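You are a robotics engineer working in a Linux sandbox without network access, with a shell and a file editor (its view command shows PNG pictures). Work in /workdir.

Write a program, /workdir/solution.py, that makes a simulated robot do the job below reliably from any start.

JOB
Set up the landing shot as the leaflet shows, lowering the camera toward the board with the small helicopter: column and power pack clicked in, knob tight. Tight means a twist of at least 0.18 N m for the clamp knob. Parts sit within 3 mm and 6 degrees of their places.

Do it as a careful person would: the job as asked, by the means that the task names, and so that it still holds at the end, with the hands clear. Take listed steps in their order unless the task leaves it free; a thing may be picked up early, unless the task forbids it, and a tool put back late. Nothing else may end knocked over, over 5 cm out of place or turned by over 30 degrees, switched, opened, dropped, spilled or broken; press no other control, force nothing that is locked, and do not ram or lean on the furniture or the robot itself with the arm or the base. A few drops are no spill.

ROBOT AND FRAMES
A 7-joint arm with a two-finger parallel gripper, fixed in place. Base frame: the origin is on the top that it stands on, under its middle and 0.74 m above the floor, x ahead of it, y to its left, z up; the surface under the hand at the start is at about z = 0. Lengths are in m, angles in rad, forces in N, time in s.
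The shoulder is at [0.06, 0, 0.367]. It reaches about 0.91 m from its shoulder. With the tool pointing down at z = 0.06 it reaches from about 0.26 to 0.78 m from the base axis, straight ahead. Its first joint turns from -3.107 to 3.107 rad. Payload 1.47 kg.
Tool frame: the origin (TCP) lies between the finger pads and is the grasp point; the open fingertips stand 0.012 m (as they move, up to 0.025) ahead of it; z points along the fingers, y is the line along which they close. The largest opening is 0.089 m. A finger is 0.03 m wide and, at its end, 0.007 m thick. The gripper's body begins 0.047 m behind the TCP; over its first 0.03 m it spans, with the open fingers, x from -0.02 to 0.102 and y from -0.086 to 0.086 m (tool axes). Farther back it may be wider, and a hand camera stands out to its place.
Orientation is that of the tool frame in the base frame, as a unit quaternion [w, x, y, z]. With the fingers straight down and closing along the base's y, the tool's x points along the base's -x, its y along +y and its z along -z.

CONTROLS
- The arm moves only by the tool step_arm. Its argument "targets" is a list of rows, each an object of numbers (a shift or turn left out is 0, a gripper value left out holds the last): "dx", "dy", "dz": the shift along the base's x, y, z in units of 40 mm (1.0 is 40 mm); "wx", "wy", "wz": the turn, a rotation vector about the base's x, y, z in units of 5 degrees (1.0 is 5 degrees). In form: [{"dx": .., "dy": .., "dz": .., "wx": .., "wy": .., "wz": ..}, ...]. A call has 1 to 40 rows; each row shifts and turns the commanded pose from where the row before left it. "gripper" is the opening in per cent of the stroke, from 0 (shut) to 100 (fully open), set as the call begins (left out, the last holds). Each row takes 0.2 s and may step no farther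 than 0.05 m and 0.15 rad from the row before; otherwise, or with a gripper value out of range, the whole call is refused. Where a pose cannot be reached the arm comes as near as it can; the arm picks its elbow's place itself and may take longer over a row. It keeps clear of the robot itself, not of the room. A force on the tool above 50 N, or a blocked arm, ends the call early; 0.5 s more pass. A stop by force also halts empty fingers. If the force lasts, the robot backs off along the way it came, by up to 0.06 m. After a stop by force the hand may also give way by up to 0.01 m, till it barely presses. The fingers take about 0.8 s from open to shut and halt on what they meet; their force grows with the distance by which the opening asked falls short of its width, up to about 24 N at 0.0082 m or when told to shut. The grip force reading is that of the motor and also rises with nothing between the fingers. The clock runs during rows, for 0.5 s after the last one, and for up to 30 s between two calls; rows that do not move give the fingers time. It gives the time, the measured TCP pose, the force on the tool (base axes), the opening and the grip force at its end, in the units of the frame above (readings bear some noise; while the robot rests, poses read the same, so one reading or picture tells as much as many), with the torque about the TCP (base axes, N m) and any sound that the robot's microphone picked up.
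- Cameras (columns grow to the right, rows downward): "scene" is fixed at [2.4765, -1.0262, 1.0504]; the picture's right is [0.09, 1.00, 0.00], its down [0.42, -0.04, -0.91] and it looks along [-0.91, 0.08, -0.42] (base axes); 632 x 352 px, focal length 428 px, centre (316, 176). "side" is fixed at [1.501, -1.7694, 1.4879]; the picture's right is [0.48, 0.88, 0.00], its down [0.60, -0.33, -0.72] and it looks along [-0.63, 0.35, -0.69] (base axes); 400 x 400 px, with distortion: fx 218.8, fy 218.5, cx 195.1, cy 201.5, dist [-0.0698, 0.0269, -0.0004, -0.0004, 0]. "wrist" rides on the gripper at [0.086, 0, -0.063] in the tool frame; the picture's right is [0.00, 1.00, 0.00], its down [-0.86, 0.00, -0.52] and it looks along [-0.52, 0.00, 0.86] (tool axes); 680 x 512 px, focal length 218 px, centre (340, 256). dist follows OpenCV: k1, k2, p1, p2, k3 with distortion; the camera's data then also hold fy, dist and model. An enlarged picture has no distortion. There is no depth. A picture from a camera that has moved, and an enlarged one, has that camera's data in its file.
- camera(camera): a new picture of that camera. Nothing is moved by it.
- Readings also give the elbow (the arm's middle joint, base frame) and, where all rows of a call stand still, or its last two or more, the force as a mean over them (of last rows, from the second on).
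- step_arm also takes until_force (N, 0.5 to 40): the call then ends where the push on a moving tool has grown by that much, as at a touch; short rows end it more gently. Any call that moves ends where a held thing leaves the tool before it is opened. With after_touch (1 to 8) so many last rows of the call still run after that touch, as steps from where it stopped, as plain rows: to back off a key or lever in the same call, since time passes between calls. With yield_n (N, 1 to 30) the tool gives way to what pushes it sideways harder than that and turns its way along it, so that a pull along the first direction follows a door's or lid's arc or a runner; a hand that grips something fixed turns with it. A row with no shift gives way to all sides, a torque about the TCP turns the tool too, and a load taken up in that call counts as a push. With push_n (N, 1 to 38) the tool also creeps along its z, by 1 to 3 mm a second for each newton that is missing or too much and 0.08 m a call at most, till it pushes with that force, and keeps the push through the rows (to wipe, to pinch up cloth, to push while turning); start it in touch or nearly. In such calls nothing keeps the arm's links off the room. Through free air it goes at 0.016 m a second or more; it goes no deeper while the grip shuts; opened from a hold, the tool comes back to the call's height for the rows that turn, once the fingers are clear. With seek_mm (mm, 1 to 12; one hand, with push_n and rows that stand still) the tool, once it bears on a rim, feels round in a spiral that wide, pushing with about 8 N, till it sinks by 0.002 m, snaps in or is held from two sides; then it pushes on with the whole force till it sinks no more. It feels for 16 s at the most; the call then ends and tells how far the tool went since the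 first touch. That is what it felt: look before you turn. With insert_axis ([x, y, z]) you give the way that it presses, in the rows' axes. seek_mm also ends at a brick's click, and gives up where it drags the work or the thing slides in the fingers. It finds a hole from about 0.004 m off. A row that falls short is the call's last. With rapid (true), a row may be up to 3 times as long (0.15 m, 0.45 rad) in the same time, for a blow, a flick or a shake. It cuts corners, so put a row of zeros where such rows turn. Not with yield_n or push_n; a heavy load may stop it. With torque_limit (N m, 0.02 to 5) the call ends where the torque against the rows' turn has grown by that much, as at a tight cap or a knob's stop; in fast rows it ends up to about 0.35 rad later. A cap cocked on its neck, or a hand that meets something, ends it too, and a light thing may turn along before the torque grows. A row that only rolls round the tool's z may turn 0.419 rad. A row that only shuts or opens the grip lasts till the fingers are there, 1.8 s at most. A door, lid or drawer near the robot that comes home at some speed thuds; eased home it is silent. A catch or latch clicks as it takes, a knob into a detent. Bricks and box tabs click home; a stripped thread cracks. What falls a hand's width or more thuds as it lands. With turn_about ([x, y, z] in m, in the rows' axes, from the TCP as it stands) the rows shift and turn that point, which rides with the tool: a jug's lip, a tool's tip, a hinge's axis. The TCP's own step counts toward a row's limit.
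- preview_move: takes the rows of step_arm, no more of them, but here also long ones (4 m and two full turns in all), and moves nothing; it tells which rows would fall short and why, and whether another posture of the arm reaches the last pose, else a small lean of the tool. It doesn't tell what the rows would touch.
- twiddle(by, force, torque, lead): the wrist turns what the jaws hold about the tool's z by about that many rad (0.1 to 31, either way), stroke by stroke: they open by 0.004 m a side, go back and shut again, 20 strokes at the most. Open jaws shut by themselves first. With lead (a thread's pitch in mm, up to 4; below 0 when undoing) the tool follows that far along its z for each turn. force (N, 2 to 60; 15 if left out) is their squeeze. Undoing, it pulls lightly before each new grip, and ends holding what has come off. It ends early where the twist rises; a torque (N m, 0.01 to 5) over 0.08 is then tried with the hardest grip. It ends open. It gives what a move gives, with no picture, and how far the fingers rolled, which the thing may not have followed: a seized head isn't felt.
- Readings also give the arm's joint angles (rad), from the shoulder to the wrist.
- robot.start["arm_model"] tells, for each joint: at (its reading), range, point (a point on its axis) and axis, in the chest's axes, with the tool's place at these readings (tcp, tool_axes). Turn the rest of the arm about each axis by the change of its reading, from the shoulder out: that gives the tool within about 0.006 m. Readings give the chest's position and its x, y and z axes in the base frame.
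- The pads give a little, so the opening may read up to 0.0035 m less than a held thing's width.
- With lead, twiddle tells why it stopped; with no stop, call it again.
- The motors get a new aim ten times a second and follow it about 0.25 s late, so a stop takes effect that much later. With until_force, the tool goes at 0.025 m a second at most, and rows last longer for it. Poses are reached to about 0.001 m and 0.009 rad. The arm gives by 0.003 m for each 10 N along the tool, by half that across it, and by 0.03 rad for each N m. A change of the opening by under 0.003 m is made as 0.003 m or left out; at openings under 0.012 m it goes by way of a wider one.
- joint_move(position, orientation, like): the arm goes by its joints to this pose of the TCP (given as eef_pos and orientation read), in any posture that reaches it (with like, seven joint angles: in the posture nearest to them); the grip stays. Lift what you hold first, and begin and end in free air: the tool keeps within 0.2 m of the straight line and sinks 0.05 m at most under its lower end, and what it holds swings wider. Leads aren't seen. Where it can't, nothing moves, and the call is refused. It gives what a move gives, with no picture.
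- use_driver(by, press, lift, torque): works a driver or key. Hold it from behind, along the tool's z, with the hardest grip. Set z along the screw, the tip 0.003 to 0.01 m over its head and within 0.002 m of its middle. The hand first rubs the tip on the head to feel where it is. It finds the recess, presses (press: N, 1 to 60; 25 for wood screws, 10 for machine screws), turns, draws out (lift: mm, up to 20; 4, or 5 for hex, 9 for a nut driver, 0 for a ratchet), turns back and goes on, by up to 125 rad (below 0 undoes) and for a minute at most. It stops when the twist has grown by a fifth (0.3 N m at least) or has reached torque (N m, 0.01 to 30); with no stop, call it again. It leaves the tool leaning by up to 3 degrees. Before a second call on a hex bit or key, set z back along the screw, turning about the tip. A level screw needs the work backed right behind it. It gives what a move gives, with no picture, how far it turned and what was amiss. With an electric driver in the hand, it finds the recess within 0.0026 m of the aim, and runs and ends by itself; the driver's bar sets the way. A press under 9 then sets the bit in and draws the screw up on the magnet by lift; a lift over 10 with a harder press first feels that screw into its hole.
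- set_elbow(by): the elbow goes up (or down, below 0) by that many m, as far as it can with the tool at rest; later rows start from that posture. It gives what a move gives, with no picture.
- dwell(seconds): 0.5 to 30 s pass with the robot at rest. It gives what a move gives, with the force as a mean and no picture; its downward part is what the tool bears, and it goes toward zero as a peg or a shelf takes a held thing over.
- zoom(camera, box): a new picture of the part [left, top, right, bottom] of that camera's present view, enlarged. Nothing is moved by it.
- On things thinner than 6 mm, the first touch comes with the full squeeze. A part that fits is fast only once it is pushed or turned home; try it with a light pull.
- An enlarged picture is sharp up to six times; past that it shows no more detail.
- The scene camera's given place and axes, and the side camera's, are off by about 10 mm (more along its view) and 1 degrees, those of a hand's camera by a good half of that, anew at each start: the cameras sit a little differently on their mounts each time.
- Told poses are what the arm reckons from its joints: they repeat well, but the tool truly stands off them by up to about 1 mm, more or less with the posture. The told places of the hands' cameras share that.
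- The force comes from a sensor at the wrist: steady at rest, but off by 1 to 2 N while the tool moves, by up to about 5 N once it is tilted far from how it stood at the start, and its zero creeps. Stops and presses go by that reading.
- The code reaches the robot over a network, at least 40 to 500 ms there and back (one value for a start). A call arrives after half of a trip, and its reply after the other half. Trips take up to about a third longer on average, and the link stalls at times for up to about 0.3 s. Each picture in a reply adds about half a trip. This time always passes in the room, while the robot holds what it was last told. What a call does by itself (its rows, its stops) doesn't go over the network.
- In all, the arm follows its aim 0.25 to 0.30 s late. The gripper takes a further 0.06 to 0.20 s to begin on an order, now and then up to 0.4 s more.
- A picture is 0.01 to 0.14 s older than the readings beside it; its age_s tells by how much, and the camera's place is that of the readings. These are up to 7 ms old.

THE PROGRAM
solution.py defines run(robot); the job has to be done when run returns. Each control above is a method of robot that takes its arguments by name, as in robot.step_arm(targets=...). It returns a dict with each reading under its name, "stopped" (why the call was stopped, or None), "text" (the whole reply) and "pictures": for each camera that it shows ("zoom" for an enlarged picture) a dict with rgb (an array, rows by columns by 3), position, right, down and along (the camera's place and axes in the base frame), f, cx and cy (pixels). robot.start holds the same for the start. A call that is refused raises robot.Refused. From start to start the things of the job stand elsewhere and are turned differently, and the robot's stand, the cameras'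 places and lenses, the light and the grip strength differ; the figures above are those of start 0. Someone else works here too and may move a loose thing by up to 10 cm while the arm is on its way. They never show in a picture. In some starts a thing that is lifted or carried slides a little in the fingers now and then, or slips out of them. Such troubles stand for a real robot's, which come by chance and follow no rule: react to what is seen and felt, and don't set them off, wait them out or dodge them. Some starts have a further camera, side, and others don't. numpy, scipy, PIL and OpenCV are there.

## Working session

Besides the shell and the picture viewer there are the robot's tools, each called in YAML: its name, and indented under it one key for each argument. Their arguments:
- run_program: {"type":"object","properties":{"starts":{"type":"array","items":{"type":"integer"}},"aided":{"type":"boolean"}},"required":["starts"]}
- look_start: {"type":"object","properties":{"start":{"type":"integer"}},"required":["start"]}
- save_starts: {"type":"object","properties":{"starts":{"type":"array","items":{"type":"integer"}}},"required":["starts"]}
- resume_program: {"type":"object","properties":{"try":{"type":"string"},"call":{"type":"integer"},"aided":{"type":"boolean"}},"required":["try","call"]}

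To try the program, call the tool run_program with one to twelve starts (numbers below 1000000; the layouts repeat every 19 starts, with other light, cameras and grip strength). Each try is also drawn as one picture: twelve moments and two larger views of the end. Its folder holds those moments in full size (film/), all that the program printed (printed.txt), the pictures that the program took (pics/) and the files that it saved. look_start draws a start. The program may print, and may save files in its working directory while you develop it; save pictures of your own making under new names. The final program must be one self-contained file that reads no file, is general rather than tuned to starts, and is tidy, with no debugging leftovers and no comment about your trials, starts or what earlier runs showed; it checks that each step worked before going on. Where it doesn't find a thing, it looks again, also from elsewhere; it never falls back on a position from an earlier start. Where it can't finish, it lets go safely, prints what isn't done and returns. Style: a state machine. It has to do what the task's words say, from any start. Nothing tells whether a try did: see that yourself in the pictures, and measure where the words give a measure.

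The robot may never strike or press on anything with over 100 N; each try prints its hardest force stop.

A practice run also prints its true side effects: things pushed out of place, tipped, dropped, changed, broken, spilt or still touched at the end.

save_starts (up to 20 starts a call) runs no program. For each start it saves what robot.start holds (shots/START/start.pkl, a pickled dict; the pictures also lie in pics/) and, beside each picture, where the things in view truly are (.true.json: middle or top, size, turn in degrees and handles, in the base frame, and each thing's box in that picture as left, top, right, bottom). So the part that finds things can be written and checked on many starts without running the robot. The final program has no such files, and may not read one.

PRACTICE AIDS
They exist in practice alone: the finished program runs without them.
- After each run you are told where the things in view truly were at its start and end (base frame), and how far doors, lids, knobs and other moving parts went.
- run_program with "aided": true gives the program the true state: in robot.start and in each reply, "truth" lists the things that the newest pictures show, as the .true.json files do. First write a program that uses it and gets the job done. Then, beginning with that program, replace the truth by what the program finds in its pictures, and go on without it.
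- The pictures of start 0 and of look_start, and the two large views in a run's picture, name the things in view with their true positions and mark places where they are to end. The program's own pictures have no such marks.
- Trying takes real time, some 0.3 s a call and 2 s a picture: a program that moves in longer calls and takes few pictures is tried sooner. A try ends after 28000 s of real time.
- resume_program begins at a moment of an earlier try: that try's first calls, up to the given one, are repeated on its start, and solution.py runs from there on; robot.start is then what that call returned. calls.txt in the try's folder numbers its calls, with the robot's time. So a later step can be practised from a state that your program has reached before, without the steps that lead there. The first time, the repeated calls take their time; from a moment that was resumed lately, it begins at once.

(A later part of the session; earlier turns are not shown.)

```bash
cd /workdir && ls -la . src dev runs && cat src/00_head.py src/10_shapes.py
```

```text
.:
total 48
drwxr-xr-x  8 agent agent 4096 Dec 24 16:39 .
drwxr-xr-x 22 root  root  4096 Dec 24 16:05 ..
drwxr-xr-x  2 agent agent 4096 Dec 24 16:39 dev
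drwxr-xr-x  2 agent agent 4096 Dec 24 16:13 pics
drwxr-xr-x 10 agent agent 4096 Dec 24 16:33 runs
drwxr-xr-x 28 agent agent 4096 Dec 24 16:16 shots
-rw-r--r--  1 agent agent 8880 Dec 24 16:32 solution.py
drwxr-xr-x  2 agent agent 4096 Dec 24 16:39 src
drwxr-xr-x  3 agent agent 4096 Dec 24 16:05 start0

dev:
total 96
drwxr-xr-x 2 agent agent 4096 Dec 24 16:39 .
drwxr-xr-x 8 agent agent 4096 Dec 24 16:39 ..
-rw-r--r-- 1 agent agent 1658 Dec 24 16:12 base.py
-rw-r--r-- 1 agent agent 1179 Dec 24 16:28 boardpar.pkl
-rw-r--r-- 1 agent agent 1142 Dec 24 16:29 boardpar2.pkl
-rw-r--r-- 1 agent agent 2532 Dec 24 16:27 devfit.py
-rw-r--r-- 1 agent agent 2610 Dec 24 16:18 devutil.py
-rw-r--r-- 1 agent agent 1319 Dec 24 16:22 e1.py
-rw-r--r-- 1 agent agent 1695 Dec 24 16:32 e2.py
-rw-r--r-- 1 agent agent 1534 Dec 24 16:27 f1.py
-rw-r--r-- 1 agent agent  910 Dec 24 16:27 f2.py
-rw-r--r-- 1 agent agent  867 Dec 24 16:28 f3.py
-rw-r--r-- 1 agent agent 5308 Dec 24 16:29 f4.py
-rw-r--r-- 1 agent agent 1370 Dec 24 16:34 f5.py
-rw-r--r-- 1 agent agent 2917 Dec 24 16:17 kin.py
-rw-r--r-- 1 agent agent  402 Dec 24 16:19 ld.py
-rw-r--r-- 1 agent agent 1391 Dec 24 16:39 lib.py
-rw-r--r-- 1 agent agent  552 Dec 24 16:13 mont.py
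-rw-r--r-- 1 agent agent  429 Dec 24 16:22 pm.py
-rw-r--r-- 1 agent agent 1185 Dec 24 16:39 t1.py
-rw-r--r-- 1 agent agent 8294 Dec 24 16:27 vis.py

runs:
total 40
drwxr-xr-x 10 agent agent 4096 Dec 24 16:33 .
drwxr-xr-x  8 agent agent 4096 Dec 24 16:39 ..
drwxr-xr-x  4 agent agent 4096 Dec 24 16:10 002_start4
drwxr-xr-x  4 agent agent 4096 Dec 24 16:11 003_start4
drwxr-xr-x  4 agent agent 4096 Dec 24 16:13 004_start4
drwxr-xr-x  3 agent agent 4096 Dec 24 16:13 005_start10
drwxr-xr-x  4 agent agent 4096 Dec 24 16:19 007_start11
drwxr-xr-x  4 agent agent 4096 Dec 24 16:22 008_start4
drwxr-xr-x  4 agent agent 4096 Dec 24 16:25 009_start1
drwxr-xr-x  4 agent agent 4096 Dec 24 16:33 010_start4

src:
total 48
drwxr-xr-x 2 agent agent  4096 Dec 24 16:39 .
drwxr-xr-x 8 agent agent  4096 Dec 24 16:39 ..
-rw-r--r-- 1 agent agent  1708 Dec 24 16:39 00_head.py
-rw-r--r-- 1 agent agent  7379 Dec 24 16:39 10_shapes.py
-rw-r--r-- 1 agent agent 10500 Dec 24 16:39 30_vision.py
-rw-r--r-- 1 agent agent 14339 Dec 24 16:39 50_motion.py
"""Build the landing shot rig with the hand camera and the wrist force sensor.

The board calibrates the camera. Each part is found by fitting its model to the pictures, picked
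with a grasp that is clear both where it lies and where it goes (or turned on the table first),
measured in the hand, seated by feel and checked. The states are the methods of Job.
"""
import itertools

import cv2
import numpy as np
from scipy.optimize import least_squares
from scipy.spatial import ConvexHull
from scipy.spatial.transform import Rotation as Rot

UP = np.array([0., 0., 1.])


class Trouble(Exception):
    """A step did not go as planned."""


# ------------------------------------------------------------------ frames
def frame(R=None, p=(0, 0, 0)):
    T = np.eye(4)
    T[:3, 3] = p
    if R is not None:
        T[:3, :3] = R
    return T


def turn(*w):
    return Rot.from_rotvec(w).as_matrix()


def shift(x, y, z):
    return frame(None, (x, y, z))


def flat(x, y, yaw, z=0.):
    return frame(turn(0, 0, yaw), (x, y, z))


def twist(x):
    return frame(turn(*x[3:6]), x[:3])


def inv(T):
    return frame(T[:3, :3].T, -T[:3, :3].T @ T[:3, 3])


def apply(T, points):
    """Points carried by one pose, or by each of a stack of poses."""
    points = np.asarray(points)
    moved = points @ np.swapaxes(T[..., :3, :3], -1, -2)
    return moved + (T[..., None, :3, 3] if points.ndim > 1 else T[..., :3, 3])


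def rotation_between(A, B):
    return Rot.from_matrix(B[:3, :3] @ A[:3, :3].T).as_rotvec()


def yaw_of(T):
    return np.arctan2(T[1, 0] - T[0, 1], T[0, 0] + T[1, 1])


def norm(v, axis=-1):
    return np.linalg.norm(v, axis=axis)


def unit(v):
    return v / (norm(v)[..., None] + 1e-15)


# ------------------------------------------------------------------ meshes
def square(sx, sy, z, x=0., y=0.):
    return np.array([[x + a * sx / 2, y + b * sy / 2, z] for a, b in ((1, 1), (-1, 1), (-1, -1), (1, -1))])


def octagon(side, cut, z):
    """A square with its corners cut off."""
    corner = np.array([[side / 2, side / 2 - cut, z], [side / 2 - cut, side / 2, z]])
    return np.vstack([corner @ turn(0, 0, k * np.pi / 2).T for k in range(4)])


def circle(r, z, x=0., y=0., n=32):
    a = np.arange(n) * 2 * np.pi / n
    return np.column_stack([x + r * np.cos(a), y + r * np.sin(a), np.full(n, z)])


def loft(rings, hollow=False):
    """A solid through rings that rise along its outside; hollow joins the last ring to the first."""
    n, m = len(rings[0]), len(rings)
    faces = []
    for k in range(m if hollow else m - 1):
        a, b = k * n, (k + 1) % m * n
        faces += [[a + i, a + (i + 1) % n, b + (i + 1) % n, b + i] for i in range(n)]
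    if not hollow:
        faces += [list(range(n))[::-1], list(range((m - 1) * n, m * n))]
    return np.vstack(rings), faces


def block(sx, sy, z0, z1, x=0., y=0.):
    return loft([square(sx, sy, z0, x, y), square(sx, sy, z1, x, y)])


def post(r, z0, z1, x=0., y=0., n=32):
    return loft([circle(r, z0, x, y, n), circle(r, z1, x, y, n)])


def tube(profile, x=0., y=0.):
    return loft([circle(r, z, x, y) for r, z in profile], hollow=True)


def rod(a, b, r):
    a, b = np.array(a), np.array(b)
    ring = circle(r, 0, n=8) @ Rot.align_vectors([b - a], [UP])[0].as_matrix().T
    return loft([a + ring, b + ring])


def lump(points):
    hull = ConvexHull(points)
    faces = [list(f if np.cross(*(points[f[1:]] - points[f[0]])) @ n[:3] > 0 else f[::-1])
             for f, n in zip(hull.simplices, hull.equations)]
    return points, faces


def in_mm(solid):
    return solid[0] / 1000, solid[1]


class Shape:
    """A mesh, given in mm, with sample points along the edges that can show in a picture."""

    def __init__(self, *solids, spacing=2., crease=0.6):
        self.pieces, triangles, edges, first = [], [], {}, 0
        for v, faces in solids:
            for face in faces:
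                c = v[face] - v[face].mean(0)
                normal = unit(np.cross(c, np.roll(c, -1, 0)).sum(0))
                f = [first + i for i in face]
                triangles += [[f[0], f[i], f[i + 1]] for i in range(1, len(f) - 1)]
                for a, b in zip(f, f[1:] + f[:1]):
                    edges.setdefault((min(a, b), max(a, b)), []).append(normal)
            self.pieces.append(slice(first, first + len(v)))
            first += len(v)
        self.v, self.triangles = np.vstack([v for v, _ in solids]) / 1000, np.array(triangles)
        rows = []
        for (a, b), normals in edges.items():
            if normals[0] @ normals[-1] < 0.99999:
                along = self.v[b] - self.v[a]
                n = max(1, round(1000 * norm(along) / spacing))
                rows += [[self.v[a] + (i + 0.5) / n * along, unit(along), normals[0], normals[-1]] for i in range(n)]
        self.points, self.along, self.n1, self.n2 = np.array(rows).transpose(1, 0, 2)
        self.sharp = (self.n1 * self.n2).sum(1) < np.cos(crease)
        self.middle = (self.v.min(0) + self.v.max(0)) / 2
        self.radius = norm(self.v - self.middle).max()


def box(sx, sy, z0, z1, x=0., y=0., rounded=False):
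    """A box, given in mm, for keeping clear: its pose, its half sizes and whether it is a cylinder."""
    return shift(x / 1000, y / 1000, (z0 + z1) / 2000), np.array([sx, sy, z1 - z0]) / 2000, rounded


def drum(r, z0, z1, x=0., y=0.):
    return box(2 * r, 2 * r, z0, z1, x, y, rounded=True)


# ------------------------------------------------------- the fixed scenery
FLOOR, SOCKET_TOP = 19.5, 59.
SOCKET, LANDING_RING, BLACK_CRATER, WHITE_CRATER = (0, 75), (0, -30), (-87, -45), (87, 10)
CRATER = [(40.1, FLOOR), (34.6, 24.3), (32, 24.3), (28, FLOOR)]
BOARD = Shape(
    loft([square(280, 230, 0), square(280, 230, 23.9), square(260, 210, 23.9), square(260, 210, FLOOR)]),
    loft([square(s, s, z, *SOCKET) for s, z in
          ((48.2, FLOOR), (48.2, SOCKET_TOP), (41.2, SOCKET_TOP), (36.5, SOCKET_TOP - 2.3), (36.5, FLOOR))], True),
    tube([(44.2, FLOOR), (44.2, 25.1), (41.5, 25.1), (38.6, FLOOR)], *LANDING_RING),
    tube(CRATER, *BLACK_CRATER), tube(CRATER, *WHITE_CRATER), spacing=6.)
BOARD_BOXES = [box(280, 230, 0, 24.5), box(330, 26, 0, 8)]
SOCKET_BOXES = [box(48.2, 48.2, 0, SOCKET_TOP, *SOCKET)]

LEAFLET_LEAN = frame(turn(-0.47, 0, 0), (0, -0.0965, 0))
LEAFLET = Shape((apply(frame(LEAFLET_LEAN[:3, :3], 1000 * LEAFLET_LEAN[:3, 3]), block(420, 1, 0, 297)[0]),
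                 block(420, 1, 0, 297)[1]), spacing=8.)
LEAFLET_BOXES = [(LEAFLET_LEAN @ shift(0, 0.02, 0.149), np.array([0.215, 0.025, 0.153]), False),
                 box(430, 100, 0, 150, 0, 55), box(4000, 1000, 0, 2000, 0, 620)]

STAND = Shape(block(288, 360, 68, 100, -8, 42), post(68, 100, 450, 60, 0, 12), post(115, 0, 68, 0, 0, 12), spacing=50.)
STAND_BOXES = [box(288, 360, 66, 101, -8, 42), drum(115, 0, 70), drum(66, 100, 290, 60, 0),
               drum(110, 290, 430, 60, 0), drum(55, 100, 1300, -120, 175)]


# ---------------------------------------------------------------- the hand
STROKE = 0.0888
CAMERA_IN_TOOL = frame(np.column_stack([(0, 1, 0), unit(np.array([-0.856, 0, -0.517])),
                                        unit(np.array([-0.517, 0, 0.856]))]), (0.086, 0, -0.063))


def fingertip(width):
    """How far the fingertips stand ahead of the TCP at this opening."""
    return np.sqrt(0.055 ** 2 - (width / 2 - 0.009) ** 2) - 0.0297


def hand_spheres(width):
    """Rows of x, y, z and radius in the tool frame; the radii include the margin that is kept."""
    half, tip = width / 2, fingertip(width)
    finger = [(x, half + y, tip - z, 0.001) for x in (-0.014, -0.007, 0, 0.007, 0.014) for y in (0.001, 0.006)
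              for z in (0.001, 0.007, 0.014, 0.024, 0.035) if z < 0.002 or abs(x) > 0.01]
    finger += [(x, half + 0.009, tip - z, 0.006) for x in (-0.005, 0.005) for z in (0.014, 0.024, 0.034)]
    finger += [(0, half + y, tip - z, 0.013) for y, z in ((0.010, 0.044), (0.022, 0.056), (0.031, 0.068))]
    finger += [(0, half / 2 + 0.038, -0.075, 0.013)]
    body = [(x, y, -0.055, 0.009) for x in (-0.015, 0, 0.015) for y in (-0.043, -0.028, -0.014, 0, 0.014, 0.028, 0.043)]
    body += [(0, y, z, r) for y in (-0.022, 0.022) for z, r in ((-0.085, 0.036), (-0.12, 0.043))]
    body += [(0, 0, -0.16, 0.058), (0, 0, -0.2, 0.052), (0, 0, -0.24, 0.052),
             (0.083, 0, -0.068, 0.029), (0.055, 0, -0.088, 0.016), (-0.05, 0, -0.093, 0.030)]
    return np.vstack([finger, np.array(finger) * [1, -1, 1, 1], body])


def hand_shape(width):
    """What of the hand can hide things from its camera."""
    half, tip = 500 * width, 1000 * fingertip(width)
    solids = [block(48, 104, -150, -44)]
    for side in (-1, 1):
        solids += [block(33, 9, tip - 38, tip + 1, 0, side * (half + 3.5)),
                   block(24, 10, tip - 38, tip - 6, 0, side * (half + 11)),
                   lump(np.array([(x, side * y, z) for x in (-14, 14) for y, z in
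                                  ((half, tip - 36), (half + 18, tip - 34), (half + 44, tip - 66), (45, -90),
                                   (12, -72))]))]
    return Shape(*solids, spacing=100.)
```

```bash
cd /workdir && cat src/30_vision.py
```

```text
# ------------------------------------------------------------------ vision
class View:
    """One picture of the hand camera, with the pose of the tool and of the camera in the tool."""

    def __init__(self, picture, tool, mount, width):
        self.rgb, self.f, self.c = picture['rgb'], picture['f'], np.array([picture['cx'], picture['cy']]) - 0.5
        self.tool, self.pose, self.width = tool, tool @ mount, width
        self.size = np.array(self.rgb.shape[1::-1])
        self.smooth = cv2.GaussianBlur(np.log(self.rgb.astype(np.float32) + 25), (0, 0), 0.9)
        self.hand = (hand_shape(width), tool)

    def pixels(self, local):
        return self.f * local[..., :2] / np.maximum(local[..., 2:], 1e-3) + self.c

    def project(self, points):
        return self.pixels(apply(inv(self.pose), points))

    def contains(self, uv, border=3):
        return ((uv > border) & (uv < self.size - 1 - border)).all(-1)

    def pixel_size(self, point):
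        return apply(inv(self.pose), point)[2] / self.f

    def on_level(self, uv, z):
        """Where the rays through these pixels meet the level z."""
        uv = np.atleast_2d(uv)
        rays = np.column_stack([(uv - self.c) / self.f, np.ones(len(uv))]) @ self.pose[:3, :3].T
        return self.pose[:3, 3] + rays * ((z - self.pose[2, 3]) / np.minimum(rays[:, 2], -1e-6))[:, None]

    def outline(self, bodies, grow=0):
        """The pixels that the (shape, pose) bodies cover, each of their pieces taken as convex."""
        mask = np.zeros(self.rgb.shape[:2], np.uint8)
        for shape, T in bodies:
            local = apply(inv(self.pose) @ T, shape.v)
            for piece in shape.pieces:
                front, back = local[piece][local[piece, 2] >= 0.01], local[piece][local[piece, 2] < 0.01]
                if len(front):
                    share = (front[:, None, 2:] - 0.01) / (front[:, None, 2:] - back[:, 2:])
                    cuts = (front[:, None] + share * (back - front[:, None])).reshape(-1, 3)
                    uv = np.clip(self.pixels(np.vstack([front, cuts])), -30000, 30000)
                    cv2.fillConvexPoly(mask, cv2.convexHull(np.round(uv).astype(np.int32)), 1)
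        return cv2.dilate(mask, np.ones((2 * grow + 1,) * 2, np.uint8)) > 0

    def hidden(self, points, bodies):
        """Which points lie behind a face of one of the (shape, pose) bodies."""
        out = np.zeros(len(points), bool)
        if not len(points):
            return out
        to_camera = inv(self.pose)
        local = apply(to_camera, points)
        rays, seen = unit(local), self.pixels(local)
        for shape, T in bodies:
            tri = apply(to_camera @ T, shape.v)[shape.triangles]
            uv = self.pixels(tri)
            normal = np.cross(tri[:, 1] - tri[:, 0], tri[:, 2] - tri[:, 0])
            depth = (normal * tri[:, 0]).sum(1)
            use = (depth < 0) & (uv.max(1) > seen.min(0)).all(1) & (uv.min(1) < seen.max(0)).all(1)
            if use.any():
                tri, normal, depth = tri[use], normal[use], depth[use]
                inside = np.ones((len(points), len(tri)), bool)
                for k in range(3):
                    inside &= rays @ np.cross(tri[:, k], tri[:, k - 1]).T >= 0
                i, j = np.nonzero(inside)
                reach = depth[j] / np.minimum((rays[i] * normal[j]).sum(1), -1e-15)
                out[i[reach < norm(local[i]) - 0.0008]] = True
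        return out

    def visible_edges(self, shape, T, others=()):
        """Indices of the edge samples that show as outline or crease."""
        eye = unit(apply(inv(T), self.pose[:3, 3]) - shape.points)
        f1, f2 = (shape.n1 * eye).sum(1) > 0, (shape.n2 * eye).sum(1) > 0
        local = apply(inv(self.pose) @ T, shape.points)
        use = ((f1 != f2) | (shape.sharp & f1)) & (local[:, 2] > 0.02) & self.contains(self.pixels(local))
        idx = np.nonzero(use & (np.abs((shape.along * eye).sum(1)) < 0.97))[0]
        return idx[~self.hidden(apply(T, shape.points[idx]), [(shape, T), self.hand, *others])]

    def edge_matches(self, shape, T, idx, reach):
        """For each sample its normal, and the three strongest edges across it: their places and weights."""
        uv = self.project(apply(T, shape.points[idx]))
        tangent = unit(self.project(apply(T, shape.points[idx] + 1e-4 * shape.along[idx])) - uv)
        normal = tangent[:, ::-1] * [1, -1]
        colour = 0
        for side in (-2, 0, 2):
            grid = (uv + side * tangent)[:, None] + np.arange(-reach - 1, reach + 2)[:, None] * normal[:, None]
            colour = colour + cv2.remap(self.smooth, grid.astype(np.float32), None, cv2.INTER_LINEAR,
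                                        borderMode=cv2.BORDER_REPLICATE)
        change = (colour[:, 2:] - colour[:, :-2]) / 6
        grey = change.mean(2, keepdims=True)
        g = np.sqrt(grey[..., 0] ** 2 + 3 * ((change - grey) ** 2).mean(2))
        left, mid, right = g[:, :-2], g[:, 1:-1], g[:, 2:]
        peak = np.where((mid >= left) & (mid > right), mid, 0)
        fine = np.arange(1 - reach, reach) + 0.5 * (left - right) / np.minimum(left - 2 * mid + right, -1e-9)
        best = np.argsort(-peak, 1)[:, :3]
        strength = np.take_along_axis(peak, best, 1)
        offset = np.where(strength > 0, np.take_along_axis(fine, best, 1), 1e3)
        return normal, (uv * normal).sum(1, keepdims=True) + offset, strength ** 2 / (strength ** 2 + 0.025 ** 2)


def fit(shape, guess, views, sigma, slack, others=(), pivot=None, blur=0.00015):
    """Move a shape from its guessed pose onto the edges in the views.

    sigma is the prior spread of the three shifts and turns about the pivot frame (by default the
    shape's middle, with the base's axes), slack how far off an edge may be at first and blur how
    true the shape is. Gives the pose and the share of the shape's edges that were found.
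    """
    if pivot is None:
        pivot = shift(*apply(guess, shape.middle))
    rest, x, sigma = inv(pivot) @ guess, np.zeros(6), np.maximum(sigma, 1e-6)
    support, T = 0., guess
    sizes = [max(view.pixel_size(apply(guess, shape.middle)), 1e-5) for view in views]
    for stage in np.geomspace(slack, min(slack, 4 * blur), 5):
        J, D, W, S = [], [], [], []
        nudged = np.array([pivot @ twist(x + step) @ rest for step in np.vstack([np.zeros(6), 1e-5 * np.eye(6)])])
        for view, size in zip(views, sizes):
            idx = view.visible_edges(shape, T, others)
            if len(idx):
                reach = int(np.clip(stage / size, 4, 60))
                normal, places, weights = view.edge_matches(shape, T, idx, reach)
                across = (view.project(apply(nudged, shape.points[idx])) * normal).sum(2)
                J.append((across[1:] - across[0]).T / 1e-5)
                D.append(places - across[0][:, None])
                W.append(weights)
                S.append(np.tile([reach / 2, max(0.8, reach / 6, blur / size)], (len(idx), 1)))
        if sum(map(len, J)) < 12:
            return guess, 0.
        J, D, W, S = map(np.vstack, (J, D, W, S))
        step = np.zeros(6)
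        for mix in np.linspace(0, 1, 8):
            spread = S[:, :1] ** (1 - mix) * S[:, 1:] ** mix
            d = D - (J @ step)[:, None]
            near = W * np.exp(-0.5 * (d / spread) ** 2)
            w = near / (near.sum(1, keepdims=True) + 0.1) * W / (3 * S[:, 1:]) ** 2
            H = J.T @ (J * w.sum(1, keepdims=True)) + np.diag(sigma ** -2.)
            step += np.linalg.solve(H, J.T @ (w * d).sum(1) - (x + step) / sigma ** 2)
        x += step
        T = pivot @ twist(x) @ rest
        support = (W * np.exp(-0.25 * (d / spread) ** 2)).max(1).mean()
    return T, float(support)


def on_table(spread, yaw_spread):
    """The prior of a thing that can slide and turn, but not rise or tilt."""
    return np.array([spread, spread, 0.0003, 0.001, 0.001, yaw_spread])


class Colours:
    """The pixels of a view sorted by colour, judged against the green of the table."""

    def __init__(self, view):
        log = np.log(cv2.GaussianBlur(view.rgb.astype(np.float32), (0, 0), 0.8) + 6)
        red, blue, light = log[..., 0] - log[..., 1], log[..., 2] - log[..., 1], log[..., 1]
        green = (red < -0.17) & (red > -0.7) & (blue < 0) & (blue > -0.45) & (light > 4.2)
        if green.mean() > 0.01:
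            table = [np.median(channel[green]) for channel in (red, blue, light)]
        else:
            table = [-0.37, -0.18, 5.0]
        red, blue, light = red - table[0], blue - table[1], light - table[2]
        self.red, self.blue, self.light = red, blue, light
        self.table = (np.abs(red) < 0.14) & (np.abs(blue) < 0.12) & (light > -0.95)
        self.sand = (red > 0.65) & (blue < -0.25)


def find_board(view):
    """The middle of the largest sand-coloured patch within reach, and the board's pose if it shows whole."""
    sand = cv2.morphologyEx(Colours(view).sand.astype(np.uint8), cv2.MORPH_OPEN, np.ones((3, 3), np.uint8))
    count, labels, stats, _ = cv2.connectedComponentsWithStats(sand)
    for label in 1 + np.argsort(-stats[1:, cv2.CC_STAT_AREA])[:3]:
        spots = view.on_level(np.argwhere(labels == label)[:, ::-1], FLOOR / 1000)[:, :2]
        (x, y), (a, b), angle = cv2.minAreaRect(spots.astype(np.float32))
        if np.hypot(x, y) < 1 and 0.1 < min(a, b) and max(a, b) < 0.4:
            yaw = np.radians(angle) + (a < b) * np.pi / 2
            fits = [fit(BOARD, flat(x, y, yaw + half), [view], np.array([0.02] * 3 + [0.02, 0.02, 0.1]), 0.02)
                    for half in (0, np.pi)]
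            pose, support = max(fits, key=lambda found: found[1])
            whole = support > 0.55 and min(a, b) > 0.18
            return np.array([x, y, 0.]), flat(*pose[:2, 3], yaw_of(pose)) if whole else None
    return None, None


def calibrate(views, seen, board):
    """The camera's pose in the tool and the board's pose, from the board as seen in several views."""
    corners = BOARD.v[:16]
    wanted = [apply(inv(view.pose) @ T, corners) for view, T in zip(views, seen)]

    def poses(x):
        return CAMERA_IN_TOOL @ twist(x[:6]), board @ flat(x[6], x[7], x[8], x[9])

    def misses(x):
        mount, T = poses(x)
        gaps = [apply(inv(view.tool @ mount) @ T, corners) - want for view, want in zip(views, wanted)]
        return np.r_[np.ravel(gaps), 0.02 * x[:6], x[9]]

    best = least_squares(misses, np.zeros(10), loss='soft_l1', f_scale=0.001, x_scale=0.01)
    return *poses(best.x), np.sqrt(np.mean(best.fun ** 2))
```

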